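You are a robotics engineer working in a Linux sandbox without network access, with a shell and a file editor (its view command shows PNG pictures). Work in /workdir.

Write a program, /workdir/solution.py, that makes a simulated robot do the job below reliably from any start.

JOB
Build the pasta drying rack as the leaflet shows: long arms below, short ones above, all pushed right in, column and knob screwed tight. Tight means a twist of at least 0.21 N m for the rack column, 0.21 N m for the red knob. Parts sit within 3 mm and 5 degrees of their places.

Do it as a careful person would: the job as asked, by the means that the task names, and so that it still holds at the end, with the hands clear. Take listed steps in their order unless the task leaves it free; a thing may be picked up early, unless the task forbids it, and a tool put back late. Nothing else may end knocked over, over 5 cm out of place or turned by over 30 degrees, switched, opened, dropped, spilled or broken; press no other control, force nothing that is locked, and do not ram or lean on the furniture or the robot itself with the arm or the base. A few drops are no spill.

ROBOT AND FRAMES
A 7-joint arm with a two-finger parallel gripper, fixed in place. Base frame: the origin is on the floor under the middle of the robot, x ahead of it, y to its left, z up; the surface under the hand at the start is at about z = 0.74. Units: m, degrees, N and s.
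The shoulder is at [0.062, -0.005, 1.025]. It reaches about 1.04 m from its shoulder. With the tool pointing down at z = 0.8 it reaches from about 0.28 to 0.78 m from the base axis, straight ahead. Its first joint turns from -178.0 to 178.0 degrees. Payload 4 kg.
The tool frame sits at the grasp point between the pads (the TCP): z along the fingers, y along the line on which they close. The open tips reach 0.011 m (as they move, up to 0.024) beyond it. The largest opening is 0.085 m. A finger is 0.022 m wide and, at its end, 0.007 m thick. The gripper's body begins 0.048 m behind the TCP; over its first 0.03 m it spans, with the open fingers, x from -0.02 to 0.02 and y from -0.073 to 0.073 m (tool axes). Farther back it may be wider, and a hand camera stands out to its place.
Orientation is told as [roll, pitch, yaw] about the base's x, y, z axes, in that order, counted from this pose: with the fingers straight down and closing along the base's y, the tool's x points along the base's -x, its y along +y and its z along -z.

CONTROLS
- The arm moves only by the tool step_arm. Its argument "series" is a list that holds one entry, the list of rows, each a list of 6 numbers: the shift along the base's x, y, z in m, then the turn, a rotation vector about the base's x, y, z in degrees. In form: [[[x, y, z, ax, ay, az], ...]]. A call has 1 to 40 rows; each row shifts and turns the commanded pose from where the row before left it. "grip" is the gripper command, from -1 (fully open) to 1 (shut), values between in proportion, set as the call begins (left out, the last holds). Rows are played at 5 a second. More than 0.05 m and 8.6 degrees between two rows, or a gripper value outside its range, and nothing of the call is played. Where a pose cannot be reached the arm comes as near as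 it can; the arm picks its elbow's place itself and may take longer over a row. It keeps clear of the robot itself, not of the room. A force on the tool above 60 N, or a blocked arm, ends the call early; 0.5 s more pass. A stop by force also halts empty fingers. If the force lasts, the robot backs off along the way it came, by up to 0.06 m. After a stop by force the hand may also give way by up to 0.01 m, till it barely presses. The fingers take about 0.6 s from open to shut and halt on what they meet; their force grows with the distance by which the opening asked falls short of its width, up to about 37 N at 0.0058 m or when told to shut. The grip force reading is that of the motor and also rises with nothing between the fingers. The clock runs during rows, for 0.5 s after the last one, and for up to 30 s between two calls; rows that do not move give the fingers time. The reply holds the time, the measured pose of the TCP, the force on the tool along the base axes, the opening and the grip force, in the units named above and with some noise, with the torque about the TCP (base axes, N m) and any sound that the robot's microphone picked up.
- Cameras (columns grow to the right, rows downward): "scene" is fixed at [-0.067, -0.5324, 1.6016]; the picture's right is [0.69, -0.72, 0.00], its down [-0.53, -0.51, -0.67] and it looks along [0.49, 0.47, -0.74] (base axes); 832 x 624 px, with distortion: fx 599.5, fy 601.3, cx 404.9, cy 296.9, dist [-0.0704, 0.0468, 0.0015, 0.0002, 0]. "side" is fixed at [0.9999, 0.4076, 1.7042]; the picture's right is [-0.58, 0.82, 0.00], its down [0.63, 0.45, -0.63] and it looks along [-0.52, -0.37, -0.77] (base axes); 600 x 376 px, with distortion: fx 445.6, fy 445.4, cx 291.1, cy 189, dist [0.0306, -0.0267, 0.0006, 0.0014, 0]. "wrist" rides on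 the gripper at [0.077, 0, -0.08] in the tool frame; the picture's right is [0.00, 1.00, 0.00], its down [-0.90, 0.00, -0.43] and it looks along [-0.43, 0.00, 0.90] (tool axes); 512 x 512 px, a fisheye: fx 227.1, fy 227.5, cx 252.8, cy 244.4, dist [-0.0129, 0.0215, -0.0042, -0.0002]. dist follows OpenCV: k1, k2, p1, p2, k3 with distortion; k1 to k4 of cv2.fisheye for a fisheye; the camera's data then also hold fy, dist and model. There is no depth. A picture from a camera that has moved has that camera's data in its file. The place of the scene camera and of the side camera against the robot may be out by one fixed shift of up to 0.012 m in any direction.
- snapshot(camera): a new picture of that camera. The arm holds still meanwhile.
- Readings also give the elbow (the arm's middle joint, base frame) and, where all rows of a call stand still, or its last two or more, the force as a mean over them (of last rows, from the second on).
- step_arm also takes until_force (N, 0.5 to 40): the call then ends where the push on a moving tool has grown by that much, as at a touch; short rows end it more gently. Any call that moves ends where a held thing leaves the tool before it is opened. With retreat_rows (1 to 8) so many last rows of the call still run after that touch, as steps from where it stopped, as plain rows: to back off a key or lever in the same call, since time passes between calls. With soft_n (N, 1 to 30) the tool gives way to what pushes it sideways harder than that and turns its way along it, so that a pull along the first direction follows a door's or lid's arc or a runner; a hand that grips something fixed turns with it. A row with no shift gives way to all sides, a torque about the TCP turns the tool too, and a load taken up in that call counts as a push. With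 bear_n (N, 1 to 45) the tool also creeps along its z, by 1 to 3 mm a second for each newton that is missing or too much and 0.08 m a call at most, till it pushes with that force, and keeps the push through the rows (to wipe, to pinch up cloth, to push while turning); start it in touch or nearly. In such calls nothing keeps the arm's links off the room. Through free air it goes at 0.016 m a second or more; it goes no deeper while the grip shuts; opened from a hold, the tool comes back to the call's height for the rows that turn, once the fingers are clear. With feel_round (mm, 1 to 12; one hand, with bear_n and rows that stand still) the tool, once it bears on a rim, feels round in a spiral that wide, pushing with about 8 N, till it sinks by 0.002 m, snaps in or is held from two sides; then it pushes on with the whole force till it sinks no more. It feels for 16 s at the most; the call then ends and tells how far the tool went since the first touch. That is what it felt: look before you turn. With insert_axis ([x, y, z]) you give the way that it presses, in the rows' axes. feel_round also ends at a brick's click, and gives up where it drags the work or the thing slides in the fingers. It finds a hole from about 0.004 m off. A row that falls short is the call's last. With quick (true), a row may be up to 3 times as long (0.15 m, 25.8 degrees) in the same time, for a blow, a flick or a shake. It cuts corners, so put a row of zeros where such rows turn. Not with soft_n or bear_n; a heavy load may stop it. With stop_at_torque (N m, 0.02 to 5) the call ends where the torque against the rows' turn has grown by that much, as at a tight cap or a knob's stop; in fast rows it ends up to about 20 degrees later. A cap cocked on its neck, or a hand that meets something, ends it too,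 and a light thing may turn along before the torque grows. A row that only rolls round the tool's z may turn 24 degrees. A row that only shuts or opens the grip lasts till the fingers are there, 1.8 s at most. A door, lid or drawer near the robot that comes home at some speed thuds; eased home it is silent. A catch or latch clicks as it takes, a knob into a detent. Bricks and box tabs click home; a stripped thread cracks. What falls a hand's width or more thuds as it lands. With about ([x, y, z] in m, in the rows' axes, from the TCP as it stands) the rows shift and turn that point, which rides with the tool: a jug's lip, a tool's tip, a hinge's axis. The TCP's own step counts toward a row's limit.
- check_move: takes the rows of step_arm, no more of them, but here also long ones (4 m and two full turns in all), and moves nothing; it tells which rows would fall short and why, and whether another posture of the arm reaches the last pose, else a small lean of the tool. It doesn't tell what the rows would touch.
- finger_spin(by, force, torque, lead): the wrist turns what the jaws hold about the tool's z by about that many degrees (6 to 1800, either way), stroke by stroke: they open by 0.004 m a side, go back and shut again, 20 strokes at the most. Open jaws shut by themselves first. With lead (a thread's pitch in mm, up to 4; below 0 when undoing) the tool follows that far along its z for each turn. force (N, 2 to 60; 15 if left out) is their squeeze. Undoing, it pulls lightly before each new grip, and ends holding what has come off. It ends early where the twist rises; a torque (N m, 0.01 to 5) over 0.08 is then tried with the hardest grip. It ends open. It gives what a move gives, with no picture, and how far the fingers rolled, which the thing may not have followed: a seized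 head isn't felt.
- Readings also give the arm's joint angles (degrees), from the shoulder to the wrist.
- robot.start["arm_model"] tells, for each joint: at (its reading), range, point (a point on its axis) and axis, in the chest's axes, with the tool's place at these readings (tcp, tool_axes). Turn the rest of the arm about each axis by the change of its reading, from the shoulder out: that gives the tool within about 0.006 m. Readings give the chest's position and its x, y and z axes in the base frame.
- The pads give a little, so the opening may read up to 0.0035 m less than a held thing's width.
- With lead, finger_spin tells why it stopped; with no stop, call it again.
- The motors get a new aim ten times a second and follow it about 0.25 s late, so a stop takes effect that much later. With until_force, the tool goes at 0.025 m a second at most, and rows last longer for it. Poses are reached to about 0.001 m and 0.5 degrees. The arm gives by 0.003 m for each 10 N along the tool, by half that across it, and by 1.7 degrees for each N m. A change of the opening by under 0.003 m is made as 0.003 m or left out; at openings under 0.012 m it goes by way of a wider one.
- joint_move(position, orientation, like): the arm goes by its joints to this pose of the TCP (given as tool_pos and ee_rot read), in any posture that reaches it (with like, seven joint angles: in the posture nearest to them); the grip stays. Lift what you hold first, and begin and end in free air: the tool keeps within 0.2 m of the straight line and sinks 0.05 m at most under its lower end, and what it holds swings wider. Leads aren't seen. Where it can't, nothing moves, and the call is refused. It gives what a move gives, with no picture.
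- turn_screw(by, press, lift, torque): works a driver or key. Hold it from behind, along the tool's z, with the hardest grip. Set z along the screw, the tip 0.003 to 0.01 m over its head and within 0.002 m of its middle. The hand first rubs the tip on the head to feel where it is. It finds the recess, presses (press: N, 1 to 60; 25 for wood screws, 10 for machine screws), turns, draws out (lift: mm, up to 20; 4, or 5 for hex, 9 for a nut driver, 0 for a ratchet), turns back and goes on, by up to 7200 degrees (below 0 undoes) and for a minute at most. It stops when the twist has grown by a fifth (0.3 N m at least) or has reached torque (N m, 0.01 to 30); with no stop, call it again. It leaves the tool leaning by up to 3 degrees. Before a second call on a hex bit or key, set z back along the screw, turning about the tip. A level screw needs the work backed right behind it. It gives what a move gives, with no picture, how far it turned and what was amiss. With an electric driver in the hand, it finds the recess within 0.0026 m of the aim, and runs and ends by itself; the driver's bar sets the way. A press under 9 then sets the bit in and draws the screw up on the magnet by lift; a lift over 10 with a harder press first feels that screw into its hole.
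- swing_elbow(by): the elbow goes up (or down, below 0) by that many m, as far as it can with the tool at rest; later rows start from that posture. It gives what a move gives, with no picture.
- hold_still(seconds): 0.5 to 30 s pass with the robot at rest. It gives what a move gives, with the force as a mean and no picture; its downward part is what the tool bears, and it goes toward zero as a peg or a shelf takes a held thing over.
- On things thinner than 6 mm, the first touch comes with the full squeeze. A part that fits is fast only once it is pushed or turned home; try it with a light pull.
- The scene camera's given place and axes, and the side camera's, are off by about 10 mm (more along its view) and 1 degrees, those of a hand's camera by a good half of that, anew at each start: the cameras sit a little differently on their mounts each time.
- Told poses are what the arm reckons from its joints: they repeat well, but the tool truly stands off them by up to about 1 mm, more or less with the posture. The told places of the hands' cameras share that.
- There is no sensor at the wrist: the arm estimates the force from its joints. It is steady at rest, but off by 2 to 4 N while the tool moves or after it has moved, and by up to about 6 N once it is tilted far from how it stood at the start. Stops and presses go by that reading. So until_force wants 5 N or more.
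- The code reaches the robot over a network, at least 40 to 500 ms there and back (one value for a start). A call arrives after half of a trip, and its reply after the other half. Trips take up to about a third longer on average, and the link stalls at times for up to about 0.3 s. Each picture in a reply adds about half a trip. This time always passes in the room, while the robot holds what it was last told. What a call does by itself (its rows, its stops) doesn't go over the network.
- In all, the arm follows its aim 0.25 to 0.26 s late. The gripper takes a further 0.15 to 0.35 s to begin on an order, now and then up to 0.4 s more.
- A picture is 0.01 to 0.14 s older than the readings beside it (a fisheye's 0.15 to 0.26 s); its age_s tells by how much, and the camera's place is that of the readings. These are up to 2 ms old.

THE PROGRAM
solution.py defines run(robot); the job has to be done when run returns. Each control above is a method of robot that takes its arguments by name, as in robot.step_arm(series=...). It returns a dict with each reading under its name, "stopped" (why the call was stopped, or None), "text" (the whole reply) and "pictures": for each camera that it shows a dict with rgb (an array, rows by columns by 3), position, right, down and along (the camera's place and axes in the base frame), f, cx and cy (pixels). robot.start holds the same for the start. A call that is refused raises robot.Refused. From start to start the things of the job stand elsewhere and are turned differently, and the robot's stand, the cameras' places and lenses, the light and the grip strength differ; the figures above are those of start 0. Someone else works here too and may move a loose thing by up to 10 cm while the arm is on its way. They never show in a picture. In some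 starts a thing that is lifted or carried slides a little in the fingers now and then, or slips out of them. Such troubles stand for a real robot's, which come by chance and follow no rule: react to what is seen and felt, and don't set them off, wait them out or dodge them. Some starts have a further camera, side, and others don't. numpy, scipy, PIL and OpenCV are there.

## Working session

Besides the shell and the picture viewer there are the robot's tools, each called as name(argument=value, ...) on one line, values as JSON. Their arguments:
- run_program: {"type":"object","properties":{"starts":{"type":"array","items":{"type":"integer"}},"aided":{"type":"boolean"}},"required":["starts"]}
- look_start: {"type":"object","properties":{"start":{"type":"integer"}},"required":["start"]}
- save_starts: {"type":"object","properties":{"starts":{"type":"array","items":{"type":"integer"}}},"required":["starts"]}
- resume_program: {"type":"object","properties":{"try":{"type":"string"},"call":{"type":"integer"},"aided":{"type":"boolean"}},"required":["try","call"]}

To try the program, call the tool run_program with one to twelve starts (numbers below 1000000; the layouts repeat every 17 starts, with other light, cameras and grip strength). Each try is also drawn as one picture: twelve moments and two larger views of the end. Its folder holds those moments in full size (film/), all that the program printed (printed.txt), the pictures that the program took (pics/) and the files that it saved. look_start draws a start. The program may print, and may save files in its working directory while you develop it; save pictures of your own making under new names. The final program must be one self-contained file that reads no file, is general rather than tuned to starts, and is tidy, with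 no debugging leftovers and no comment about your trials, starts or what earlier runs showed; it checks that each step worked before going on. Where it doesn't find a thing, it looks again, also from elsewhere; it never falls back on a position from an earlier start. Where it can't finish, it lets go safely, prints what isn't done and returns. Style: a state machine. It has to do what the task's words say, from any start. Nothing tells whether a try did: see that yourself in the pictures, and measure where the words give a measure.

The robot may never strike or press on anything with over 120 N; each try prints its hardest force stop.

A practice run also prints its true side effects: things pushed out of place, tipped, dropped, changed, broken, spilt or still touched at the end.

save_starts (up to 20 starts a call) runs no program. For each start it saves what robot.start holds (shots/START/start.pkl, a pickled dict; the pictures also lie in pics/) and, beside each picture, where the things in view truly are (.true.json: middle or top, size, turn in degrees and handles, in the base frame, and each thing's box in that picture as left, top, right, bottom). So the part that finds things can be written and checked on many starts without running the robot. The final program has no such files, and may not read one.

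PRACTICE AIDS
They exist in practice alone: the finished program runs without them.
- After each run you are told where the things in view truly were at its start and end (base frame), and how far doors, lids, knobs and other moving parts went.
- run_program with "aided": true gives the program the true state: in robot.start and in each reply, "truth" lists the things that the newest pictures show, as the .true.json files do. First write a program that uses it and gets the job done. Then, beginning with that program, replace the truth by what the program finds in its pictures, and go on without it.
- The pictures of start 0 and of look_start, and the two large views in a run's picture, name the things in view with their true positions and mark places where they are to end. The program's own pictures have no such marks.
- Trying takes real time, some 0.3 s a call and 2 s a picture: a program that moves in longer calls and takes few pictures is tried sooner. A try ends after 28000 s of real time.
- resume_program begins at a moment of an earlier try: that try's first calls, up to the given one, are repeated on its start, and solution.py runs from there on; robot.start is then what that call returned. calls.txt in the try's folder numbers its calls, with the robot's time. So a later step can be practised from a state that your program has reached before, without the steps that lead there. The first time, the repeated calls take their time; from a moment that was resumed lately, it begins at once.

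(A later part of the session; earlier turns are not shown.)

```bash
cd /workdir && cat src/30_view.py src/40_find.py
```

```text
# ---------------------------------------------------------------- pictures

WARM, RED, LIGHT = np.array([1.0, 0.0, -1.0]), np.array([1.0, -1.5, 0.5]), np.ones(3) / 3


class View:
    """One picture of the wrist camera, with the pose of the tool that took it."""

    def __init__(self, picture, hand):
        self.rgb = cv2.GaussianBlur(picture["rgb"].astype(np.float32), (0, 0), 0.6)
        self.haze = 0.15 * float(self.rgb[100:300, 100:400].mean())
        self.focal = np.array([picture["f"], picture["fy"]])
        self.middle = np.array([picture["cx"], picture["cy"]])
        self.dist = np.array(picture["dist"], float)
        left, _, right = np.linalg.svd(np.column_stack([picture["right"], picture["down"], picture["along"]]))
        self.told_p, self.told_rot = np.array(picture["position"], float), left @ right
        self.tool_rot = self.told_rot @ CAMERA_AXES.T
        self.tool_p, self.opening = self.told_p - self.tool_rot @ CAMERA_AT, hand.opening
        self.remount(hand.mount)

    def remount(self, mount):
        """Corrects the told pose by a shift (m) and a turn (rad) in the camera's own axes."""
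        self.p = self.told_p + self.told_rot @ mount[:3]
        self.rot = self.told_rot @ turn(np.degrees(mount[3:]))

    def project(self, points):
        c = (points - self.p) @ self.rot
        radius = np.maximum(np.hypot(c[..., 0], c[..., 1]), 1e-9)
        angle = np.arctan2(radius, c[..., 2])
        bent = angle * np.polyval(np.r_[self.dist[3::-1], 1.0], angle ** 2)
        return c[..., :2] * (bent / radius)[..., None] * self.focal + self.middle

    def rays(self, pixels):
        plane = (pixels - self.middle) / self.focal
        bent = np.maximum(np.linalg.norm(plane, axis=-1, keepdims=True), 1e-9)
        angle = bent
        for _ in range(6):
            angle = bent / np.polyval(np.r_[self.dist[3::-1], 1.0], angle ** 2)
        return np.concatenate([plane * np.sin(angle) / bent, np.cos(angle)], -1) @ self.rot.T

    def colours(self, pixels):
        where = [pixels[..., 1], pixels[..., 0]]
        return np.stack([map_coordinates(self.rgb[..., k], where, order=1, mode="nearest") for k in range(3)], -1)

    def tone(self, colours, blend):
        """A blend of the channels, on a scale on which their differences hardly depend on the exposure."""
        return np.log((colours + self.haze) / (272 - colours)) @ blend

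    def sees(self, points, margin=0.002):
        """Which points lie in the picture, away from the outline of the gripper."""
        eye = (self.p - self.tool_p) @ self.tool_rot
        rays = (points - self.tool_p) @ self.tool_rot - eye + 1e-9
        tip, half = tip_reach(self.opening), self.opening / 2
        boxes = [(0.022, -0.075, 0.075, -0.15, -0.046),
                 (0.011, half, half + 0.010, tip - 0.04, tip),
                 (0.014, half, half + 0.020, tip - 0.05, tip - 0.018),
                 (0.020, min(half, 0.01), half + 0.035, -0.06, tip - 0.04)]
        free = np.linalg.norm(self.project(points) - self.middle, axis=-1) < 240
        for x, y0, y1, z0, z1 in boxes:
            for side in (1, -1):
                a = (np.array([-x - margin, side * (y0 - margin), z0]) - eye) / rays
                b = (np.array([x + margin, side * (y1 + margin), z1 + margin]) - eye) / rays
                enter, leave = np.minimum(a, b).max(-1), np.maximum(a, b).min(-1)
                free &= ~((enter < leave) & (leave > 0) & (enter < 1.5))
        return free

    def edges(self, points, tangents, normals, reach, blend):
        """Looks across an outline for the edge where the tone falls outward.

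        Gives the edge's pixels, the outline's normals in the picture and the edge's strength.
        """
        pixels = self.project(points)
        along = unit(self.project(points + 1e-4 * tangents) - pixels)
        across = along[:, ::-1] * [1, -1]
        across *= np.sign(((self.project(points + 1e-4 * normals) - pixels) * across).sum(1))[:, None]
        steps = np.arange(-reach - 3, reach + 3.01, 0.5)
        line = pixels[:, None] + steps[None, :, None] * across[:, None]
        profile = np.mean([self.colours(line + k * along[:, None]) for k in (-1, 0, 1)], 0)
        tone = self.tone(profile, blend)
        fall = (tone[:, 4:-8] - tone[:, 8:-4]) * np.exp(-0.5 * (steps[6:-6] / (1.2 * reach)) ** 2)
        each, best = np.arange(len(points)), fall.argmax(1) + 6
        glow = profile ** 1.6
        contrast = glow[each, best - 4] - glow[each, best + 4]
        near = (glow[each[:, None], best[:, None] + np.arange(-6, 7)] * contrast[:, None]).sum(2)
        slope = near[:, :-2] - near[:, 2:]
        peak = slope[:, 1:-1].argmax(1) + 1
        a, b, c = slope[each, peak - 1], slope[each, peak], slope[each, peak + 1]
        offset = steps[best] + 0.5 * (peak - 5 + np.clip(0.5 * (a - c) / np.minimum(a - 2 * b + c, -1e-6), -1, 1))
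        return pixels + offset[:, None] * across, across, fall.max(1)


# ---------------------------------------------------------------- the parts

class Shape:
    """A turned part, in mm: its profile (height, radius), the tone that sets it off, and how high its axis lies."""

    def __init__(self, name, profile, blend=WARM, count=1, lies=None, bore=None, rod=0):
        self.name, self.blend, self.count, self.lies = name, blend, count, lies and lies / 1000
        self.z, self.r = np.array(profile, float).T / 1000
        self.length, self.radius = self.z[-1], self.r.max()
        self.bore, self.extent = bore and bore / 1000, self.length + rod / 1000

    def outline(self, eye):
        """Points, tangents and outward normals of the silhouette that an eye sees, in the part's axes."""
        z, r = np.r_[0.0, self.z, self.length], np.r_[0.0, self.r, 0.0]
        faces = unit(np.column_stack([np.diff(z), -np.diff(r)]))
        distance, bearing = np.hypot(eye[0], eye[1]) + 1e-9, np.arctan2(eye[1], eye[0])
        pieces = []
        for j in range(1, len(z) - 1):
            if faces[j - 1, 0] * faces[j, 1] > faces[j - 1, 1] * faces[j, 0]:
                spokes = ring(int(np.clip(4200 * r[j], 32, 160)))
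                facing = [faces[k, 0] * (spokes @ eye - r[j]) + faces[k, 1] * (eye[2] - z[j]) > 0 for k in (j - 1, j)]
                spokes = spokes[facing[0] != facing[1]]
                out = faces[j - 1] + faces[j]
                pieces.append((spokes * r[j] + UP * z[j], np.cross(UP, spokes), spokes * out[0] + UP * out[1]))
            count = int(np.hypot(z[j + 1] - z[j], r[j + 1] - r[j]) / 0.0015)
            cosine = (r[j] - faces[j, 1] * (eye[2] - z[j]) / max(faces[j, 0], 1e-9)) / distance
            if count and abs(cosine) < 1:
                for side in (1, -1):
                    spoke = toward(np.degrees(bearing + side * np.arccos(cosine)))
                    a, b = spoke * r[j] + UP * z[j], spoke * r[j + 1] + UP * z[j + 1]
                    pieces.append((a + (np.arange(count)[:, None] + 0.5) / count * (b - a),
                                   np.tile(unit(b - a), (count, 1)),
                                   np.tile(spoke * faces[j, 0] + UP * faces[j, 1], (count, 1))))
        points, tangents, normals = (np.vstack(x) for x in zip(*pieces))
        shown = ~self.holds(points[:, None] + unit(eye - points)[:, None] * np.geomspace(0.002, 0.2, 24)[:, None],
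                            -0.0003).any(1)
        return points[shown], tangents[shown], normals[shown]

    def holds(self, points, margin):
        radius = np.interp(points[..., 2], self.z, self.r, left=-1, right=-1)
        return np.hypot(points[..., 0], points[..., 1]) < radius + margin


def ring(count):
    angles = np.linspace(0, 2 * np.pi, count, endpoint=False)
    return np.column_stack([np.cos(angles), np.sin(angles), 0 * angles])


def bevelled(radius, length, bevel):
    return [(0, radius - bevel), (bevel, radius), (length - bevel, radius), (length, radius - bevel)]


FOOT = Shape("marble foot", [(0, 89), (1, 90), (25.5, 90), (27, 88.5)], WARM + 0.3 * LIGHT)
COLLAR = Shape("collar", [(0, 27), (10.5, 27), (16, 19.2), (18, 13)], WARM - 0.5 * LIGHT, bore=4.2)
COLUMN = Shape("column", [(0, 14), (1, 15), (22, 15), (29, 13.6), (92, 13.6), (98, 14.8), (105, 14.8)],
               lies=15, rod=95)
LARGE_HUB = Shape("large hub", bevelled(29, 24, 1), WARM - 0.5 * LIGHT, bore=5.05)
SLEEVE = Shape("spacer sleeve", bevelled(13.45, 36, 0.5), bore=5.05)
SMALL_HUB = Shape("small hub", bevelled(24, 24, 1), WARM - 0.5 * LIGHT, bore=5.05)
KNOB = Shape("red knob", [(0, 10), (4.5, 10), (4.6, 12.5), (9, 16), (21, 16), (27, 13.2)], RED)
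LONG_ARM = Shape("long arm", bevelled(6.05, 165, 1.2), count=6, lies=18)
SHORT_ARM = Shape("short arm", bevelled(6.05, 115, 1.2), count=4, lies=18)
SHAPES = [FOOT, COLLAR, COLUMN, LARGE_HUB, LONG_ARM, SLEEVE, SMALL_HUB, SHORT_ARM, KNOB]


class Part:
    """A shape at a place: the middle of its base, and its axis."""

    def __init__(self, shape, base, axis=UP):
        self.shape, self.base, self.axis = shape, np.array(base, float), unit(np.array(axis, float))
        self.support = 0.0

    def at(self, length):
        return self.base + self.axis * length

    @property
    def centre(self):
        return self.at(self.shape.length / 2)

    @property
    def top(self):
        return self.at(self.shape.length)

    def moved(self, shift, rot=np.eye(3)):
        return Part(self.shape, rot @ self.base + shift, rot @ self.axis)

    def distance(self, points):
        """How far points lie from the part, as seen from above."""
        run = flat(self.axis) * self.shape.extent
        share = np.clip(flat(points - self.base) @ run / (run @ run + 1e-12), 0, 1)
        return np.linalg.norm(flat(points - self.base) - share[..., None] * run, axis=-1) - self.shape.radius

    def gap(self, points):
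        """How far points lie from the cylinder that encloses the part."""
        along = (points - self.base) @ self.axis
        aside = np.linalg.norm(points - self.base - along[..., None] * self.axis, axis=-1)
        return np.maximum(aside - self.shape.radius, np.maximum(-along, along - self.shape.extent))

    def hides(self, view, points):
        axes = frame_about(self.axis)
        ray = points[:, None] + (view.p - points)[:, None] * np.linspace(0.0, 0.95, 100)[:, None]
        return self.shape.holds((ray - self.base) @ axes, 0.002).any(1)

    def sightings(self, view, reach, before=()):
        """Outline points, how their pixels answer to a shift, their misses (px) and whether an edge was there."""
        axes, shape = frame_about(self.axis), self.shape
        eye = (view.p - self.base) @ axes
        outlines = [shape.outline(eye) + (shape.blend,)]
        if shape.bore and reach < 6 and eye[2] - shape.length > 0.5 * np.hypot(eye[0], eye[1]):
            spokes = ring(32)
            outlines.append((spokes * shape.bore + UP * shape.length, np.cross(UP, spokes), spokes, -LIGHT))
        found = []
        for points, tangents, normals, blend in outlines:
            points = points @ axes.T + self.base
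            shown = view.sees(points)
            for other in before:
                shown &= ~other.hides(view, points)
            points = points[shown]
            edge, across, strength = view.edges(points, tangents[shown] @ axes.T, normals[shown] @ axes.T,
                                                reach, blend)
            pixels = view.project(points)
            slopes = [((view.project(points + 1e-5 * e) - pixels) * across).sum(1) / 1e-5 for e in np.eye(3)]
            found.append((points, np.column_stack(slopes), ((edge - pixels) * across).sum(1), strength > 0.08))
        return [np.concatenate(x) for x in zip(*found)]


def robust_solve(jacobian, misses, prior, pull, scale):
    """Least squares that pays little heed to stray edges; the rows of prior hold the step near pull."""
    step = np.zeros(jacobian.shape[1])
    for width in (4.0, 2.0, 1.4, 1.0, 1.0, 1.0):
        weight = 1.0 / (1 + ((misses - jacobian @ step) / (width * scale)) ** 2) ** 2 / (3 * scale) ** 2
        step = np.linalg.solve(jacobian.T @ (jacobian * weight[:, None]) + prior.T @ prior,
                               jacobian.T @ (misses * weight) + prior.T @ prior @ pull)
    return step


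def fit(views, guess, slack=(0.02, 0.02, 1e-5), sway=(0.001, 0.001, 0.001), axes=np.eye(3), reach=10, before=()):
    """Lays a part's outline onto the edges of the pictures.

    slack (m) and sway (degrees) tell how far it may shift along and turn about the given axes.
    Its support is then the share of the outline that lies on an edge.
    """
    prior = np.kron(np.eye(2), axes.T) / np.r_[slack, np.radians(sway)][:, None]
    part, gone = guess, np.zeros(6)
    for span in [r for r in (24, 16, 10, 10, 6, 4, 3, 2, 2) if r <= reach]:
        points, slopes, misses, seen = (np.concatenate(x) for x in zip(*(part.sightings(v, span, before)
                                                                         for v in views)))
        if seen.sum() < 12:
            return part.moved(0.0)
        jacobian = np.hstack([slopes, np.cross(points - part.centre, slopes)])
        step = robust_solve(jacobian[seen], misses[seen], prior, -gone, max(0.5, span / 4))
        rot = turn(np.degrees(step[3:]))
        part, gone = part.moved(part.centre - rot @ part.centre + step[:3], rot), gone + step
        part.support = float(np.mean(seen * np.exp(-0.5 * ((misses - jacobian @ step) / 0.8) ** 2)))
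    return part


# ---------------------------------------------------------------- finding things

class Plan:
    """A square of a level plane, as a grid of cells."""

    def __init__(self, middle, half, cell):
        self.corner, self.cell = np.array(middle) - [half, half, 0.0], cell
        steps = np.arange(int(2 * half / cell)) * cell
        self.points = self.corner + np.stack(np.meshgrid(steps, steps, 0.0, indexing="ij"), -1)[:, :, 0]

    def read(self, grid, points):
        cells = np.clip(np.rint((points - self.corner) / self.cell).astype(int), 0, len(grid) - 1)
        return grid[cells[..., 0], cells[..., 1]]

    def tones(self, view, blend):
        tones = view.tone(view.colours(view.project(self.points)), blend)
        return cv2.GaussianBlur(tones.astype(np.float32), (0, 0), 0.8)

    def distance_to(self, mask):
        return cv2.distanceTransform((~mask).astype(np.uint8), cv2.DIST_L2, 5) * self.cell

    def bare(self, view):
        """The cells that a picture shows, and those that are the table's top: wide even areas of the coldest tone."""
        seen = view.sees(self.points, 0.004) & (unit(view.p - self.points)[..., 2] > 0.42)
        tone = np.where(seen, self.tones(view, WARM), np.float32(9))
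        even = seen & (tone - cv2.erode(tone, np.ones((9, 9), np.uint8)) < 0.2)
        count, labels = cv2.connectedComponents((self.distance_to(~even) > 0.02).astype(np.uint8))
        level = np.percentile(tone[seen], 5)
        cold = np.isin(labels, [k for k in range(1, count) if np.median(tone[labels == k]) < level + 0.3])
        return seen, even & ((self.distance_to(cold) < 0.025) | (tone < level + 0.2))


class Room:
    """The table, the loose parts on it, and what the hand has to keep clear of: the rack, the leaflet, the wall."""

    def __init__(self, base):
        self.base, self.table = base, TABLE
        self.plan = Plan(base + [0.3, 0.0, self.table], 1.0, 0.006)
        self.to_tall = self.to_edge = self.to_taken = np.ones(self.plan.points.shape[:2])
        self.loose, self.rack = [], []

    def chart(self, views):
        """Maps the table's edge, what is taken up on it, and the big things that stand on it or behind it."""
        plan = self.plan
        looks, votes = np.sum([plan.bare(view) for view in views], axis=0)
        bare, wide = votes > 0, np.argwhere(plan.distance_to(2 * votes <= looks) > 0.03)[:, ::-1]
        if not len(wide):
            raise Trouble("the table is not in sight")
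        top = cv2.fillConvexPoly(np.zeros(bare.shape, np.uint8), cv2.convexHull(wide), 1) > 0
        top = plan.distance_to(top) < 0.035
        behind = np.any([plan.read(top, self.base + (plan.points - self.base) * share)
                         for share in np.linspace(0.2, 1, 30)], axis=0)
        depth = plan.distance_to(bare | ~behind)
        labels = cv2.connectedComponents((depth > 0.04).astype(np.uint8))[1]
        tall = (plan.distance_to(np.isin(labels, labels[depth > 0.125])) < 0.055) & ~bare
        self.to_tall, self.to_edge, self.to_taken = (plan.distance_to(x) for x in (tall, ~top, ~bare))

    def settled(self, part):
        """The part at the height at which it rests."""
        return part.moved(UP * (self.table + (part.shape.lies or 0.0) - part.base[2]))

    def usable(self, points):
        return (self.plan.read(self.to_edge, points) > 0) & (self.plan.read(self.to_tall, points) > 0)

    def clearance(self, points, low):
        """How far points are from the tall things, from the rack and, with low, from the layer of loose parts."""
        height = points[..., 2] - self.table
        gap = np.maximum(self.plan.read(self.to_tall, points) + 0.4 * np.minimum(height, TALL), height - TALL)
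        return np.min([gap, *([height - LOW] if low else []), *(part.gap(points) for part in self.rack)], axis=0)

    def space_round(self, part):
        """A map of the distance to whatever else than this part is on the table."""
        points = self.plan.points
        taken = (self.to_taken == 0) & (self.to_edge > 0) & (part.distance(points) > 0.015)
        for other in self.loose + self.rack[:1]:
            if other is not part:
                taken |= other.distance(points) < 0.002
        return self.plan.distance_to(taken)


def standing_match(plan, tone, places, view, shape):
    """How much a part standing at each place would stand out from its surroundings."""
    smear = flat(places - view.p)[:, None] * shape.length / 2 / (view.p[2] - places[0, 2])
    spokes = ring(16)
    inner = places[:, None] + spokes * 0.7 * shape.radius
    outer = places[:, None] + spokes * (shape.radius + 0.006) + smear * np.sign((spokes * smear).sum(2, keepdims=True))
    inner, outer = np.sort(plan.read(tone, inner)), np.sort(plan.read(tone, outer))
    return (inner[:, 3] + inner.mean(1) - outer[:, -6] - outer.mean(1)) / 2


def lying_match(plan, tone, places, shape, heading):
    """How much a part lying at each place with this heading would stand out from its surroundings."""
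    along, aside, width = toward(heading), toward(heading + 90), shape.radius - 0.005
    spine = np.outer(np.linspace(-1, 1, 9), along) * (shape.length / 2 - 0.007)
    sides = np.vstack([spine + aside * side * (1.4 * shape.radius + 0.004) for side in (1, -1)])
    ends = np.outer([-1, -1, 1, 1], along) * (shape.length / 2 + 0.008) + np.outer([-1, 1, -1, 1], aside) * width
    inner, sides, ends = (plan.read(tone, places[:, None] + x) for x in (spine, sides, ends))
    return (inner.min(1) + inner.mean(1)) / 2 - np.maximum(np.sort(sides)[:, -6], np.sort(ends)[:, -2])


def proposals(view, shape, room, taken):
    """Places on the table at which the picture may show a part of this shape, the likeliest first."""
    height = room.table + (shape.lies or shape.length / 2)
    spread = 1.1 * (view.p[2] - height)
    plan = Plan(at_height(view.p, height), spread + 0.1, 0.002)
    places = plan.points[::2, ::2].reshape(-1, 3)
    places = places[(np.linalg.norm(flat(places - view.p), axis=1) < spread) & room.usable(places)]
    for part in taken:
        places = places[part.distance(places) > 0.006]
    places = places[view.sees(places)]
    if not len(places):
        return []
    tone = plan.tones(view, shape.blend)
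    tone = np.clip(tone - np.percentile(plan.read(tone, places), 30), 0.0, 1.2)
    places = places[plan.read(cv2.dilate(tone, np.ones((5, 5), np.uint8)), places) > 0.25]
    if not len(places):
        return []
    if shape.lies:
        headings = np.arange(0, 180, 3)
        matches = np.array([lying_match(plan, tone, places, shape, heading) for heading in headings])
        match, axes = matches.max(0), np.array([toward(heading) for heading in headings])[matches.argmax(0)]
    else:
        match, axes = standing_match(plan, tone, places, view, shape), np.tile(UP, (len(places), 1))
    found = []
    while len(found) < shape.count + 3 and match.max() > 0.25:
        best = match.argmax()
        found.append((Part(shape, places[best] - axes[best] * shape.length / 2, axes[best]), match[best]))
        match[np.linalg.norm(places - places[best], axis=1) < 0.02] = 0
    return found


def lay_on(view, guess, reach, height=1e-5):
    """Fits a part that stands or lies on a level top."""
    return fit([view], guess, (0.02, 0.02, height), (0.001, 0.001, 5 if guess.shape.lies else 0.001), reach=reach)


def rod_first(view, column):
    """The column turned so that its axis points to the end at which the picture shows the rod."""
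    def rod_tone(part):
        spine = part.base + np.outer(np.linspace(0.12, 0.18, 14), part.axis)
        lanes = spine[:, None] + np.outer(np.arange(-9, 10) * 0.002, np.cross(UP, part.axis))
        tones = view.tone(view.colours(view.project(lanes)), WARM)
        return np.median(tones[:, 5:-5] - np.maximum(tones[:, :-10], tones[:, 10:]), axis=0).max()
    return max(column, Part(COLUMN, column.top, -column.axis), key=rod_tone)


def find_parts(views, room, wanted, taken=()):
    """The loose parts that the pictures show; wanted lists a shape once for each part of it."""
    found, wanted = [], list(wanted)
    for kinds in ([FOOT], [LONG_ARM], [SHORT_ARM], [COLUMN], [KNOB], [COLLAR, LARGE_HUB, SMALL_HUB], [SLEEVE]):
        ranked = []
        for shape, view in product([shape for shape in kinds if shape in wanted], views):
            for guess, match in proposals(view, shape, room, [*taken, *found]):
                part = lay_on(view, guess, 6, height=0.003)
                if shape is COLUMN:
                    part = lay_on(view, rod_first(view, part), 4, height=0.003)
                slant = norm(flat(part.centre - view.p)) / (view.p[2] - room.table)
                ranked.append((part.support * min(1.0, match / 0.6) - 0.1 * slant, room.settled(part)))
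        for worth, part in sorted(ranked, key=lambda entry: -entry[0]):
            if worth > 0.3 and part.shape in wanted and all(other.distance(part.centre) > 0.006 for other in found):
                found.append(part)
                wanted.remove(part.shape)
    return found


def fit_mount(views, parts, mount, reach):
    """Finds how the camera truly sits on the hand, and the table's height, from several views of standing parts."""
    parts, rise = list(parts), 0.0
    prior = np.diag(1 / np.r_[[0.006] * 3, [0.012] * 3, 0.002, [0.03] * 2 * len(parts)])
    for span in [r for r in (16, 16, 10, 6, 6, 4, 3, 2, 2) if r <= reach]:
        rows, misses = [], []
        for view in views:
            view.remount(mount)
            for k, part in enumerate(parts):
                if angle_between(view.p - part.centre, UP) > 55:
                    continue
                points, slopes, miss, seen = part.sightings(view, span)
                own = np.kron(np.eye(len(parts))[k], slopes[:, :2])
                row = np.hstack([-slopes @ view.rot, -np.cross(points - view.p, slopes) @ view.rot, slopes[:, 2:], own])
                rows.append(row[seen])
                misses.append(miss[seen])
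        step = robust_solve(np.vstack(rows), np.concatenate(misses), prior,
                            np.r_[-mount, -rise, np.zeros(2 * len(parts))], max(0.6, span / 3))
        mount, rise = mount + step[:6], rise + step[6]
        parts = [part.moved(np.r_[shift, step[6]]) for part, shift in zip(parts, step[7:].reshape(-1, 2))]
    return mount, parts
```

```bash
cd /workdir && cat dev/tools2.py dev/off.py dev/mk.sh; ls runs | tail -8; cat runs/020_start7/notes.txt; echo ------; cat runs/020_start1/notes.txt
```

```text
# ---- development only
import pickle as _pk, os as _os, json as _js, traceback as _tb
np.set_printoptions(precision=3, suppress=True, linewidth=160)
class Logged:
    def __init__(s, robot):
        s._r = robot; s.start = robot.start; s.Refused = robot.Refused; s.log = []; s.n = 0; s.last = robot.start; s.truth = robot.start.get('truth'); s.f = open('trace.txt', 'w'); s.notes = open('notes.txt', 'w'); s.job = None
    def __getattr__(s, name):
        f = getattr(s._r, name)
        def call(**kw):
            s.n += 1
            try: r = f(**kw)
            except s.Refused as e:
                print(s.n, name, 'REFUSED', e, file=s.f, flush=True); raise
            if r.get('truth'): s.truth = r['truth']
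            if 'tool_pos' in r: s.last = r
            a = {k: (v if k != 'series' else (len(v[0]), np.round(np.sum(v[0], 0) * [1e3, 1e3, 1e3, 1, 1, 1], 1).tolist())) for k, v in kw.items() if k not in ('like', 'position', 'orientation')}
            skip = ('t:', 'tool_pos', 'ee_rot', 'wrist_force', 'torque:', 'opening', 'finger_force', 'joint angles', 'elbow', 'chest', 'joints allow', 'taken', 'mean force')
            extra = ' | '.join(l for l in r['text'].split('\n') if not l.startswith(skip))
            if 'tool_pos' in r: print(s.n, name, a, '-> t', r['t'], r['tool_pos'], r['ee_rot'], 'F', r['wrist_force'], 'T', r['torque'], 'op', r['opening'], r['finger_force'], 'q', [round(x) for x in r['joint angles']], extra, file=s.f, flush=True)
            else: print(s.n, name, a, extra, ('pic %d' % len(s.log)) if name == 'snapshot' else '', file=s.f, flush=True)
            if name == 'snapshot':
                pic = dict(r['pictures'][kw['camera']]); pic.update(call=s.n, cam=kw['camera'], truth=r.get('truth'), **{k: s.last[k] for k in ('tool_pos', 'ee_rot', 'opening')})
                if s.job:
                    h = s.job.hand; tup = lambda p: (SHAPES.index(p.shape), p.base.copy(), p.axis.copy())
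                    pic.update(mount=h.mount.copy(), table=h.room.table, rack=[tup(p) for p in h.room.rack], loose=[tup(p) for p in h.room.loose], load=h.load and tup(h.held), where=[f.name for f in _tb.extract_stack()[-7:-2]])
                s.log.append(pic)
            return r
        return call
    def save(s): _pk.dump(s.log, open('log.pkl', 'wb'))
    def true(s, name): return [t for t in s.truth if name in t['name']]
L = None
def say(*a):
    print('#', *a, file=L.f, flush=True); print('[%d]' % L.n, *a, file=L.notes, flush=True)
def mm(v): return (np.array(v) * 1000).round(1).tolist()
def true_yaw(shape):
    L.snapshot(camera='scene'); t = L.true(shape.name)
    if not t: t = [x for p in L.log if p['truth'] for x in p['truth'] if x['name'] == shape.name][-1:]
    return t[0]['yaw']
class _P(_pk.Pickler):
    def persistent_id(s, o):
        if isinstance(o, type) and globals().get(o.__name__) is o: return 'c' + o.__name__
        if isinstance(o, Shape): return 'c' + [k for k, v in globals().items() if v is o and k.isupper()][0]
        if isinstance(o, Logged): return 'r'
        if isinstance(o, View): return 'n'
        if isinstance(o, Plan): return 'p'
def ckpt(job, label=''):
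    if label.startswith('STATE') or ALL_CKPT:
        with open('ckpt_%d.pkl' % L.n, 'wb') as f: _P(f).dump((label, job))
    say('CKPT', label, 't', L.last['t'])
def restore(name, call):
    class U(_pk.Unpickler):
        def persistent_load(s, k): return L if k == 'r' else None if k in 'np' else globals()[k[1:]]
    import glob
    L.n = call
    label, job = U(open(glob.glob('/workdir/runs/%s*/ckpt_%d.pkl' % (name, call))[0], 'rb')).load()
    job.room.plan = Room(job.room.base).plan
    return label, job
RESUME = None; ALL_CKPT = False; BODY = None
def run(robot):
    global L
    L = Logged(robot)
    try:
        if RESUME: label, job = restore(*RESUME)
        else: label, job = 'STATE survey', Job(L)
        L.job = job
        if BODY: BODY(job)
        else: job.run(getattr(job, label.split()[1]))
    except Exception: 
        say(_tb.format_exc()); print(_tb.format_exc()[-400:])
    finally: L.save(); print('t', L.last['t'], 'calls', L.n)
import sys,pickle,glob,types
sys.path.insert(0,'/workdir/dev')
for f in sorted(glob.glob('/workdir/src/[0-8]*.py')): exec(compile(open(f).read(),f,'exec'))
np.set_printoptions(precision=3,suppress=True,linewidth=160)
def mm(v): return (np.array(v)*1000).round(1).tolist()
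def load(run): return pickle.load(open(glob.glob('/workdir/runs/%03d_*/log.pkl'%run)[0] if isinstance(run,int) else '/workdir/runs/%s/log.pkl'%run,'rb'))
def fake(pic,mount=np.zeros(6)):
    h=types.SimpleNamespace(p=np.array(pic['tool_pos']),rot=Rotation.from_euler('xyz',pic['ee_rot'],degrees=True).as_matrix()@TOOL_DOWN,opening=pic['opening'],mount=mount)
    h.eye_p=np.array([0.0775,0,-0.0799]); h.eye_rot=np.array([[0,1,0],[-0.9026,0,-0.4305],[-0.4305,0,0.9026]]).T
    return h
def mkview(pic,mount=np.zeros(6)): return View(pic,fake(pic,mount))
def draw(v,parts,size=512,box=None,gain=1.0):
    if box is None: box=(0,0,512)
    x,y,n=box
    im=cv2.resize(np.clip(v.rgb[y:y+n,x:x+n]*gain,0,255).astype('uint8'),(size,size),interpolation=cv2.INTER_CUBIC)
    for part in parts:
        A=frame_about(part.axis); P=part.shape.outline((v.p-part.base)@A)[0]@A.T+part.base; ok=v.sees(P)
        for u,k in zip((v.project(P)-[x,y]+.5)*size/n,ok): cv2.circle(im,tuple(u.astype(int)),1,(0,255,0) if k else (255,0,255),-1)
    return im
def sheet(ims,cols,out='/tmp/a.png'):
    ims=list(ims)+[ims[0]*0]*(-len(ims)%cols)
    cv2.imwrite(out,np.vstack([np.hstack(ims[i:i+cols]) for i in range(0,len(ims),cols)])[...,::-1])
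def survey_log(s): return load(('018' if s<26 else '019')+'_start%d'%s)
TN={'marble foot':FOOT,'dark foot collar':COLLAR,'large hub':LARGE_HUB,'long rack arm':LONG_ARM,'spacer sleeve':SLEEVE,'small hub':SMALL_HUB,'short rack arm':SHORT_ARM,'rack column':COLUMN}
def tparts(truth):
    out=[]
    for t in truth:
        sh=TN.get(t['name'])
        if sh is None: continue
        c=np.array(t['centre'])
        if sh is COLUMN: a=toward(t['yaw']); out.append(Part(sh,c-a*0.1,a))
        elif sh.lies: a=toward(t['yaw']+90); out.append(Part(sh,c-a*sh.length/2,a))
        else: out.append(Part(sh,at_height(c,t['foot_top_z'][0])))
    return out
cd /workdir; cat src/[1-6]*.py dev/tools2.py > solution.py; echo "$1" >> solution.py; [ -n "$2" ] && cat $2 >> solution.py; python3 -m py_compile solution.py; date
019_start28
019_start29
019_start30
019_start31
019_start32
019_start33
020_start1
020_start7
[0] CKPT STATE survey t 0.0
[27] mount [-1.6, 4.5, 2.3] [ 0.7  -0.    0.57] table [547.7, -341.8, 739.8] [0.97, 0.93, 0.98, 0.96, 0.98]
[27] found 17 missing []
[27] CKPT STATE collar t 64.8
[27] take collar [548.0, -341.8, 748.8] {'heading': 250, 'lean': 40, 'roll': 0.0, 'length': None, 'width': None}
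[30]  seen [-0.2, 0.1, 0.0] 0.94
[33]  gripped 0.0538 [0.4, -0.3, 0.2] [ 1.22 -0.88  0.59]
[34] CKPT collar held t 95.1
[36]  foot [1.6, -0.7, -0.0] 0.62
[36]  in hand [-0.2, 0.0, 0.4] [-0.2, 0.0, 0.4] 0.54
[41] CKPT collar over t 108.0
[42]  lowered [0.4, -0.3, 27.4] [-0.05 -1.77  4.61]
[45]  seated [-0.3, -0.5, -0.1] 0.76
[45] CKPT STATE stand_column t 114.2
[45] column grip 0.1
[45] CKPT STATE bring_column t 114.2
[45] take column [613.2, -114.9, 754.8] {'heading': 0, 'lean': 0, 'roll': 0, 'length': 0.122, 'width': 0.0095}
[48]  seen [0.1, 0.4, -0.0] 0.84
[51]  gripped 0.0101 [0.4, -0.8, 0.7] [0.96 0.01 0.88]
[59] look again [632.3, -116.0, 754.4] [('short arm', [500.0, -165.1, 757.8]), ('short arm', [504.1, -202.8, 757.8]), ('short arm', [494.3, -127.2, 757.8]), ('column', [610.9, -116.8, 754.8]), ('red knob', [559.6, -25.4, 753.3])]
[59] CKPT STATE stand_column t 140.8
[59] column grip 4.7
[59] take column [610.9, -116.8, 754.8] {'heading': 180, 'lean': 32, 'roll': 12, 'length': 0.06, 'width': 0.0275}
[63]  seen [1.0, -3.7, 0.0] 0.08
[66] look again [610.9, -116.8, 754.8] [('short arm', [498.2, -164.5, 757.8]), ('short arm', [503.6, -201.9, 757.8]), ('short arm', [494.1, -126.2, 757.8]), ('column', [614.1, -211.0, 754.8]), ('red knob', [559.1, -24.4, 753.3])]
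[66] Traceback (most recent call last):
  File "solution.py", line 1305, in run
    else: job.run(getattr(job, label.split()[1]))
          ~~~~~~~^^^^^^^^^^^^^^^^^^^^^^^^^^^^^^^^
  File "solution.py", line 1236, in run
    state = state()
  File "solution.py", line 1078, in stand_column
    self.take(column, grip)
    ~~~~~~~~~^^^^^^^^^^^^^^
  File "solution.py", line 915, in take
    raise Trouble("the %s is not where it was seen" % part.shape.name)
<run_path>.Trouble: the column is not where it was seen

------
[0] CKPT STATE survey t 0.0
[25] mount [-1.4, 1.3, -13.0] [-0.14 -0.26  0.21] table [645.7, 41.1, 739.8] [0.95, 0.91, 0.94, 0.95, 0.95]
[25] found 17 missing []
[25] CKPT STATE collar t 60.6
[25] take collar [699.5, 102.3, 748.8] {'heading': 290, 'lean': 40, 'roll': 0.0, 'length': None, 'width': None}
[28]  seen [0.6, -0.1, 0.0] 0.93
[32]  gripped 0.0533 [-0.4, -0.4, 0.3] [-1.05  0.03 -0.16]
[33] CKPT collar held t 95.3
[35]  foot [0.7, -0.3, -0.0] 0.67
[35]  in hand [0.7, -0.3, 0.6] [0.7, -0.3, 0.6] 0.51
[37] CKPT collar over t 101.8
[38]  lowered [0.5, -0.2, 56.0] [ 0.2  0.6 -0.6]
[39]  felt [-1.3, -1.0, 26.0] [-1.58 -1.17  4.21]
[42]  seated [-1.2, -0.7, -0.4] 0.86
[42] CKPT STATE stand_column t 113.9
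[42] column grip -34.9
[42] CKPT STATE bring_column t 113.9
[42] take column [893.6, 96.2, 754.8] {'heading': 180, 'lean': 0, 'roll': 30, 'length': 0.122, 'width': 0.0095}
[45]  seen [-1.1, 0.3, -0.0] 0.82
[48]  gripped 0.0099 [0.7, 0.2, 0.3] [ 0.31  0.77 -1.36]
[57] look again [822.5, 101.2, 754.3] [('column', [811.8, 91.9, 754.8])]
[57] CKPT STATE stand_column t 140.4
[57] column grip 7.5
[57] take column [811.8, 91.9, 754.8] {'heading': 180, 'lean': 45, 'roll': 0, 'length': 0.06, 'width': 0.0275}
[61]  seen [-1.6, 1.6, -0.0] 0.93
[64]  gripped 0.0276 [-0.3, 0.8, -0.7] [ 0.06 -0.04  1.59]
[65] CKPT column held t 152.9
[68]  foot [-1.1, 0.5, -0.0] 0.64
[68]  in hand [0.3, 0.9, -0.5] [0.2, 0.8, -0.5] 0.94
[73] CKPT column over t 164.8
[74]  lowered [-0.4, -0.4, 49.6] [-0.88  1.35  2.77]
[77]  stands [-0.6, 0.9, 48.8] [ 0.008 -0.017  1.   ] 0.93
[77] CKPT STATE screw_column t 169.4
[83] CKPT STATE tighten_column t 243.2
[87]  foot [2.2, -0.1, -0.0] 0.52
[87]  column [0.1, -0.7, 45.5] 0.83
[87] CKPT before tightening t 255.5
[92]  twist -0.11 -0.08
[98]  twist -0.01 -0.09
[99] CKPT STATE large_hub t 275.9
[99] take large hub [533.5, 11.3, 751.8] {'heading': 130, 'lean': 40, 'roll': 0.0, 'length': None, 'width': None}
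[102]  seen [-0.0, 0.1, 0.0] 0.94
[106]  gripped 0.0577 [-0.5, 0.0, 1.4] [1.49 2.83 1.05]
[107] CKPT large hub held t 291.2
[109] Traceback (most recent call last):
  File "solution.py", line 1305, in run
    else: job.run(getattr(job, label.split()[1]))
          ~~~~~~~^^^^^^^^^^^^^^^^^^^^^^^^^^^^^^^^
  File "solution.py", line 1236, in run
    state = state()
  File "solution.py", line 1148, in large_hub
    self.stack(LARGE_HUB, ROD_TOP)
    ~~~~~~~~~~^^^^^^^^^^^^^^^^^^^^
  File "solution.py", line 1016, in stack
    view = self.view_of_rack(lambda: over(heading, tip + 0.04, back))
  File "solution.py", line 883, in view_of_rack
    self.hand.travel(*pose())
    ~~~~~~~~~~~~~~~~^^^^^^^^^
  File "solution.py", line 284, in travel
    self.swing(q)
    ~~~~~~~~~~^^^
  File "solution.py", line 296, in swing
    raise Trouble("the arm finds no way to the pose") from None
<run_path>.Trouble: the arm finds no way to the pose
```

```bash
cd /workdir && sed -n '/^7[3-9] /,$p' runs/020_start1/trace.txt | cut -c1-420; cat runs/020_start1/printed.txt | tail -20; ls runs/020_start1
```

```text
73 snapshot {'camera': 'wrist'}  pic 17
# CKPT column over t 164.8
74 step_arm {'series': (5, [0.0, 0.0, -12.0, 0.0, 0.0, 0.0]), 'until_force': 9} -> t 166.5 [0.495, 0.3997, 0.8632] [0.2, -45.4, 105.1] F [-1.2, 1.6, 3.4] T [-0.38, 0.26, 0.3] op 0.0276 39.0 q [16, 48, -8, 88, -53, 52, -59] 
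#  lowered [-0.4, -0.4, 49.6] [-0.88  1.35  2.77]
75 step_arm {'series': (1, [0.0, 0.0, 0.0, 0.0, 0.0, 0.0]), 'grip': -0.35529411764705876} -> t 168.1 [0.4962, 0.4, 0.862] [0.2, -45.4, 105.1] F [1.2, 2.3, 1.3] T [-0.51, 0.24, 0.17] op 0.058 0.1 q [16, 48, -8, 88, -53, 53, -59] 
76 step_arm {'series': (4, [15.5, -58.0, 20.0, 0.0, 0.0, 0.0])} -> t 169.4 [0.5116, 0.3414, 0.8826] [-0.1, -45.3, 105.1] F [0.1, 3.0, 1.6] T [-0.54, 0.18, 0.08] op 0.058 0.1 q [10, 46, -6, 89, -50, 58, -57] 
77 snapshot {'camera': 'wrist'}  pic 18
#  stands [-0.6, 0.9, 48.8] [ 0.008 -0.017  1.   ] 0.93
# CKPT STATE screw_column t 169.4
78 step_arm {'series': (1, [0.0, 0.0, 0.0, 0.0, 0.0, 0.0]), 'grip': 0.2941176470588236} -> t 171.0 [0.5115, 0.3416, 0.8825] [-0.1, -45.3, 105.0] F [0.1, 2.9, 1.6] T [-0.54, 0.18, 0.08] op 0.0301 0.1 q [10, 46, -6, 89, -50, 58, -57] 
79 step_arm {'series': (23, [-19.2, 70.9, 152.1, -20.5, -54.3, 110.8])} -> t 176.3 [0.4928, 0.4123, 1.0343] [0.1, -0.4, -135.2] F [-1.4, 0.2, 0.2] T [-0.09, -0.12, -0.1] op 0.0301 0.1 q [39, 43, -12, 45, 8, 92, -3] 
80 step_arm {'series': (6, [0.0, 0.0, -70.0, 0.0, 0.0, 0.0])} -> t 178.1 [0.4924, 0.4127, 0.9646] [0.1, -0.4, -135.2] F [-0.8, -0.2, -0.3] T [-0.18, -0.14, -0.03] op 0.0301 0.0 q [39, 44, -12, 56, 8, 81, -4] 
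81 finger_spin {'lead': 1.25, 'by': 1800, 'force': 30} -> t 240.7 [0.4923, 0.413, 0.9618] [0.0, 0.2, 54.4] F [1.1, 2.0, -0.3] T [-0.43, 0.24, -0.04] op 0.0161 0.1 q [55, 45, 27, 58, -19, 81, -158] fingers rolled: 890.0 | strokes: 6
82 step_arm {'series': (1, [0.0, 0.0, 0.0, 0.0, 0.0, 0.0]), 'grip': 0.2941176470588236} -> t 241.9 [0.4923, 0.413, 0.9618] [0.0, 0.2, 54.4] F [1.2, 1.9, -0.3] T [-0.42, 0.25, -0.04] op 0.0301 0.0 q [55, 45, 27, 58, -19, 81, -158] 
83 step_arm {'series': (4, [0.0, 0.0, 70.0, 0.0, 0.0, 0.0])} -> t 243.2 [0.4924, 0.4122, 1.0326] [0.0, 0.2, 54.4] F [0.7, 1.4, 0.3] T [-0.37, -0.03, -0.08] op 0.0301 0.1 q [54, 43, 27, 47, -18, 93, -160] 
# CKPT STATE tighten_column t 243.2
84 step_arm {'series': (1, [0.0, 0.0, 0.0, 0.0, 0.0, 0.0]), 'grip': -0.17647058823529416} -> t 244.4 [0.4924, 0.4123, 1.0326] [0.0, 0.2, 54.4] F [0.7, 1.3, 0.3] T [-0.36, -0.03, -0.08] op 0.0499 0.1 q [54, 43, 27, 47, -18, 93, -160] 
85 step_arm {'series': (40, [-74.9, -0.1, 28.1, -120.1, -6.3, 271.6])} -> t 253.5 [0.4173, 0.4134, 1.0612] [2.5, -44.9, -4.1] F [-1.0, 0.8, -2.4] T [0.04, -0.41, -0.37] op 0.0499 0.1 q [64, 22, -10, 94, 55, 63, 78] 
86 step_arm {'series': (7, [-0.6, -0.2, -199.4, -1.8, -0.2, 2.3])} -> t 255.5 [0.4158, 0.4126, 0.861] [-0.3, -45.1, 0.5] F [-1.8, 0.5, -2.1] T [-0.08, -0.41, -0.11] op 0.0499 0.1 q [69, 40, -4, 108, 77, 46, 45] 
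87 snapshot {'camera': 'wrist'}  pic 19
#  foot [2.2, -0.1, -0.0] 0.52
#  column [0.1, -0.7, 45.5] 0.83
# CKPT before tightening t 255.5
88 step_arm {'series': (4, [72.2, -0.1, 0.0, -0.0, 0.0, 0.0])} -> t 257.0 [0.4887, 0.4127, 0.8612] [-0.3, -45.1, 0.4] F [-1.2, 1.0, -1.0] T [-0.13, -0.16, -0.21] op 0.0499 0.1 q [61, 42, -3, 103, 78, 42, 52] 
89 step_arm {'series': (1, [0.0, 0.0, 0.0, 0.0, 0.0, 0.0]), 'grip': 1.0} -> t 258.7 [0.4886, 0.4124, 0.8614] [-0.2, -45.1, 0.4] F [-1.9, -0.6, -0.8] T [-0.2, -0.19, -0.18] op 0.0279 38.7 q [61, 42, -3, 103, 79, 42, 52] 
90 step_arm {'series': (12, [1.3, 3.6, 0.0, -0.0, 0.0, -40.0])} -> t 261.7 [0.4895, 0.4142, 0.8614] [-0.2, -44.9, -40.0] F [-3.2, -5.3, -0.8] T [-0.2, -0.5, -0.11] op 0.0279 38.9 q [63, 57, -4, 66, 47, 78, 55] 
91 step_arm {'series': (1, [0.0, 0.0, 0.0, 0.0, 0.0, 0.0]), 'grip': -0.17647058823529416} -> t 263.2 [0.4894, 0.4142, 0.8614] [-0.2, -44.9, -40.0] F [-1.2, -0.1, -1.8] T [-0.21, -0.44, -0.08] op 0.0508 0.0 q [63, 57, -4, 66, 47, 78, 55] 
92 step_arm {'series': (2, [0.0, 0.0, 0.0, 0.0, 0.0, 0.0])} -> t 264.2 [0.4895, 0.4142, 0.8614] [-0.2, -44.9, -40.0] F [-1.2, -0.1, -1.8] T [-0.21, -0.44, -0.08] op 0.0508 0.1 q [63, 57, -4, 66, 47, 78, 55] 
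#  twist -0.11 -0.08
93 step_arm {'series': (7, [-1.3, -3.6, 0.0, 0.0, -0.0, 40.0])} -> t 266.2 [0.4885, 0.413, 0.8616] [-0.3, -45.0, 0.3] F [-1.3, -0.9, -3.1] T [0.07, -0.52, -0.12] op 0.0508 0.1 q [61, 42, -2, 102, 78, 42, 53] 
94 step_arm {'series': (3, [0.3, -0.2, -0.8, 0.0, -0.0, 0.0])} -> t 267.3 [0.4885, 0.4131, 0.8606] [-0.3, -45.0, 0.2] F [-1.0, -0.9, -3.3] T [0.12, -0.54, -0.12] op 0.0508 0.1 q [61, 42, -2, 102, 78, 42, 52] 
95 step_arm {'series': (1, [0.0, 0.0, 0.0, 0.0, 0.0, 0.0]), 'grip': 1.0} -> t 269.0 [0.4885, 0.4125, 0.8607] [-0.3, -45.0, 0.2] F [-1.0, -3.1, -2.9] T [0.14, -0.57, -0.17] op 0.0279 38.4 q [61, 42, -2, 102, 78, 42, 52] 
96 step_arm {'series': (12, [1.1, 3.9, 0.8, -0.0, -0.0, -40.0])} -> t 272.0 [0.4892, 0.4144, 0.8605] [-0.4, -44.8, -39.6] F [-4.3, -6.5, -0.7] T [0.18, -0.49, -0.01] op 0.0279 38.6 q [63, 57, -4, 67, 47, 77, 55] 
97 step_arm {'series': (1, [0.0, 0.0, 0.0, 0.0, 0.0, 0.0]), 'grip': -0.17647058823529416} -> t 273.6 [0.4891, 0.4144, 0.8605] [-0.3, -44.8, -39.7] F [-1.9, -0.7, -0.9] T [0.07, -0.39, -0.1] op 0.0496 0.1 q [63, 57, -4, 67, 47, 77, 55] 
98 step_arm {'series': (2, [0.0, 0.0, 0.0, 0.0, 0.0, 0.0])} -> t 274.5 [0.4891, 0.4144, 0.8605] [-0.3, -44.8, -39.7] F [-1.9, -0.7, -0.8] T [0.08, -0.39, -0.09] op 0.0496 0.1 q [63, 57, -4, 67, 47, 77, 55] 
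#  twist -0.01 -0.09
99 step_arm {'series': (4, [-53.6, 45.0, 0.0, 0.0, 0.0, -0.0])} -> t 275.9 [0.4362, 0.4614, 0.8614] [-0.3, -44.8, -39.7] F [-0.8, -0.4, -0.3] T [0.03, -0.35, -0.1] op 0.0496 0.0 q [69, 60, -4, 60, 45, 84, 54] 
# CKPT STATE large_hub t 275.9
# take large hub [533.5, 11.3, 751.8] {'heading': 130, 'lean': 40, 'roll': 0.0, 'length': None, 'width': None}
100 step_arm {'series': (1, [0.0, 0.0, 0.0, 0.0, 0.0, 0.0]), 'grip': -0.8352941176470587} -> t 277.2 [0.4361, 0.4614, 0.8615] [-0.3, -44.8, -39.7] F [-0.9, -0.4, -0.3] T [0.03, -0.35, -0.1] op 0.0787 0.1 q [69, 60, -4, 60, 45, 84, 54] 
101 step_arm {'series': (27, [99.4, -453.0, -54.9, 56.2, 56.4, -36.6])} -> t 283.3 [0.5354, 0.0085, 0.8066] [0.2, 40.1, -49.7] F [1.6, 3.4, 1.1] T [-0.76, 0.29, 0.25] op 0.0787 0.0 q [-22, 63, -19, 65, -9, 85, 142] 
102 snapshot {'camera': 'wrist'}  pic 20
#  seen [-0.0, 0.1, 0.0] 0.94
103 step_arm {'series': (3, [-0.0, 0.1, -10.0, -0.0, 0.0, -0.0])} -> t 284.7 [0.5357, 0.0087, 0.7965] [0.2, 40.1, -49.7] F [1.7, 2.6, 2.4] T [-0.56, 0.3, 0.31] op 0.0787 0.0 q [-22, 64, -19, 65, -9, 84, 142] 
104 step_arm {'series': (3, [0.2, -0.2, -0.7, 0.0, 0.0, -0.0])} -> t 285.8 [0.5357, 0.0084, 0.7956] [0.2, 40.1, -49.7] F [1.9, 2.5, 2.7] T [-0.6, 0.26, 0.32] op 0.0787 0.1 q [-22, 64, -19, 65, -9, 84, 142] 
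105 step_arm {'series': (5, [-0.2, 0.2, -29.3, 0.0, 0.0, 0.0]), 'until_force': 12} -> t 288.0 [0.5352, 0.0085, 0.7665] [0.2, 40.1, -49.7] F [1.6, 3.0, 1.0] T [-0.34, 0.24, 0.27] op 0.0787 0.1 q [-22, 66, -18, 65, -8, 82, 143] 
106 step_arm {'series': (1, [0.0, 0.0, 0.0, 0.0, 0.0, 0.0]), 'grip': 1.0} -> t 289.6 [0.5354, 0.0085, 0.7669] [0.2, 40.1, -49.7] F [1.5, 2.7, 0.9] T [-0.26, 0.2, 0.23] op 0.0577 38.6 q [-22, 66, -18, 65, -8, 82, 143] 
#  gripped 0.0577 [-0.5, 0.0, 1.4] [1.49 2.83 1.05]
107 step_arm {'series': (5, [0.0, 0.0, 40.0, 0.0, 0.0, 0.0])} -> t 291.2 [0.5355, 0.0087, 0.8062] [0.3, 40.1, -49.7] F [1.2, 1.8, 2.1] T [-0.69, 0.11, 0.11] op 0.0577 38.7 q [-22, 62, -18, 65, -9, 85, 142] 
# CKPT large hub held t 291.2
108 step_arm {'series': (17, [39.6, 451.0, 246.4, -0.5, -1.8, 80.0])} -> t 293.6 [0.541, 0.2107, 0.8902] [2.8, 39.2, 0.0] F [0.4, 2.8, 2.0] T [-0.41, -0.12, 0.15] op 0.0577 38.5 q [11, 71, -24, 29, 4, 118, 153] out of reach, approached as far as the arm can: row 7 (row 7: joint 6 at its end (1 is at the shoulder); short by 0.017 m and 4.0 degrees)
109 joint_move REFUSED it found no way there; nothing moved
# Traceback (most recent call last):
  File "solution.py", line 1305, in run
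    else: job.run(getattr(job, label.split()[1]))
          ~~~~~~~^^^^^^^^^^^^^^^^^^^^^^^^^^^^^^^^
  File "solution.py", line 1236, in run
    state = state()
  File "solution.py", line 1148, in large_hub
    self.stack(LARGE_HUB, ROD_TOP)
    ~~~~~~~~~~^^^^^^^^^^^^^^^^^^^^
  File "solution.py", line 1016, in stack
    view = self.view_of_rack(lambda: over(heading, tip + 0.04, back))
  File "solution.py", line 883, in view_of_rack
    self.hand.travel(*pose())
    ~~~~~~~~~~~~~~~~^^^^^^^^^
  File "solution.py", line 284, in travel
    self.swing(q)
    ~~~~~~~~~~^^^
  File "solution.py", line 296, in swing
    raise Trouble("the arm finds no way to the pose") from None
<run_path>.Trouble: the arm finds no way to the pose

f.view_of_rack(lambda: over(heading, tip + 0.04, back))
  File "solution.py", line 883, in view_of_rack
    self.hand.travel(*pose())
    ~~~~~~~~~~~~~~~~^^^^^^^^^
  File "solution.py", line 284, in travel
    self.swing(q)
    ~~~~~~~~~~^^^
  File "solution.py", line 296, in swing
    raise Trouble("the arm finds no way to the pose") from None
<run_path>.Trouble: the arm finds no way to the pose

t 293.6 calls 109
calls.txt
ckpt_0.pkl
ckpt_107.pkl
ckpt_25.pkl
ckpt_33.pkl
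ckpt_37.pkl
ckpt_42.pkl
ckpt_57.pkl
ckpt_65.pkl
ckpt_73.pkl
ckpt_77.pkl
ckpt_83.pkl
ckpt_87.pkl
ckpt_99.pkl
film
film.png
log.pkl
notes.txt
pics
printed.txt
solution.py
trace.txt
```

```bash
cd /workdir && grep -H "finger_spin" runs/*/trace.txt | cut -c1-420; grep -l finger_spin runs/*/calls.txt; cat runs/020_start1/calls.txt | sed -n 78,86p
```

```text
runs/011_start7/trace.txt:105 finger_spin {'by': 720, 'force': 30, 'torque': 0.3, 'lead': 1.25} -> t 197.3 [0.4877, 0.2204, 0.9646] [-0.1, 0.0, 27.2] F [1.3, 0.5, 0.6] T [-0.11, 0.22, -0.08] op 0.0156 0.2 q [58, 33, 50, 87, -26, 72, -157] mean force: [1.35, 0.3, 0.39] | fingers rolled: 720.0 | strokes: 5
runs/011_start7/trace.txt:107 finger_spin {'by': 720, 'force': 30, 'torque': 0.3, 'lead': 1.25} -> t 257.8 [0.4869, 0.2198, 0.9633] [0.0, 0.2, 27.2] F [1.7, -0.3, 0.4] T [0.14, 0.12, -0.17] op 0.0156 0.1 q [57, 33, 49, 88, -26, 72, -157] mean force: [1.73, -0.37, 0.31] | fingers rolled: 720.0 | strokes: 5
runs/011_start7/trace.txt:109 finger_spin {'by': 720, 'force': 30, 'torque': 0.3, 'lead': 1.25} -> t 325.6 [0.4875, 0.2205, 0.9648] [0.0, -0.1, 28.4] F [0.4, -0.3, 0.9] T [-0.06, -0.01, -0.25] op 0.0156 0.0 q [57, 32, 48, 88, -25, 71, -156] mean force: [1.07, -0.18, 0.46] | fingers rolled: 720.0 | strokes: 5
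runs/020_start1/trace.txt:81 finger_spin {'lead': 1.25, 'by': 1800, 'force': 30} -> t 240.7 [0.4923, 0.413, 0.9618] [0.0, 0.2, 54.4] F [1.1, 2.0, -0.3] T [-0.43, 0.24, -0.04] op 0.0161 0.1 q [55, 45, 27, 58, -19, 81, -158] fingers rolled: 890.0 | strokes: 6
runs/011_start7/calls.txt
runs/012_start7/calls.txt
runs/013_start7/calls.txt
runs/014_start7/calls.txt
runs/015_start7/calls.txt
runs/016_start7/calls.txt
runs/017_start7/calls.txt
runs/020_start1/calls.txt
78 171.0 s step_arm
79 176.3 s step_arm
80 178.1 s step_arm
81 240.7 s finger_spin
82 241.9 s step_arm
83 243.2 s step_arm
84 244.4 s step_arm
85 253.5 s step_arm
86 255.5 s step_arm
```

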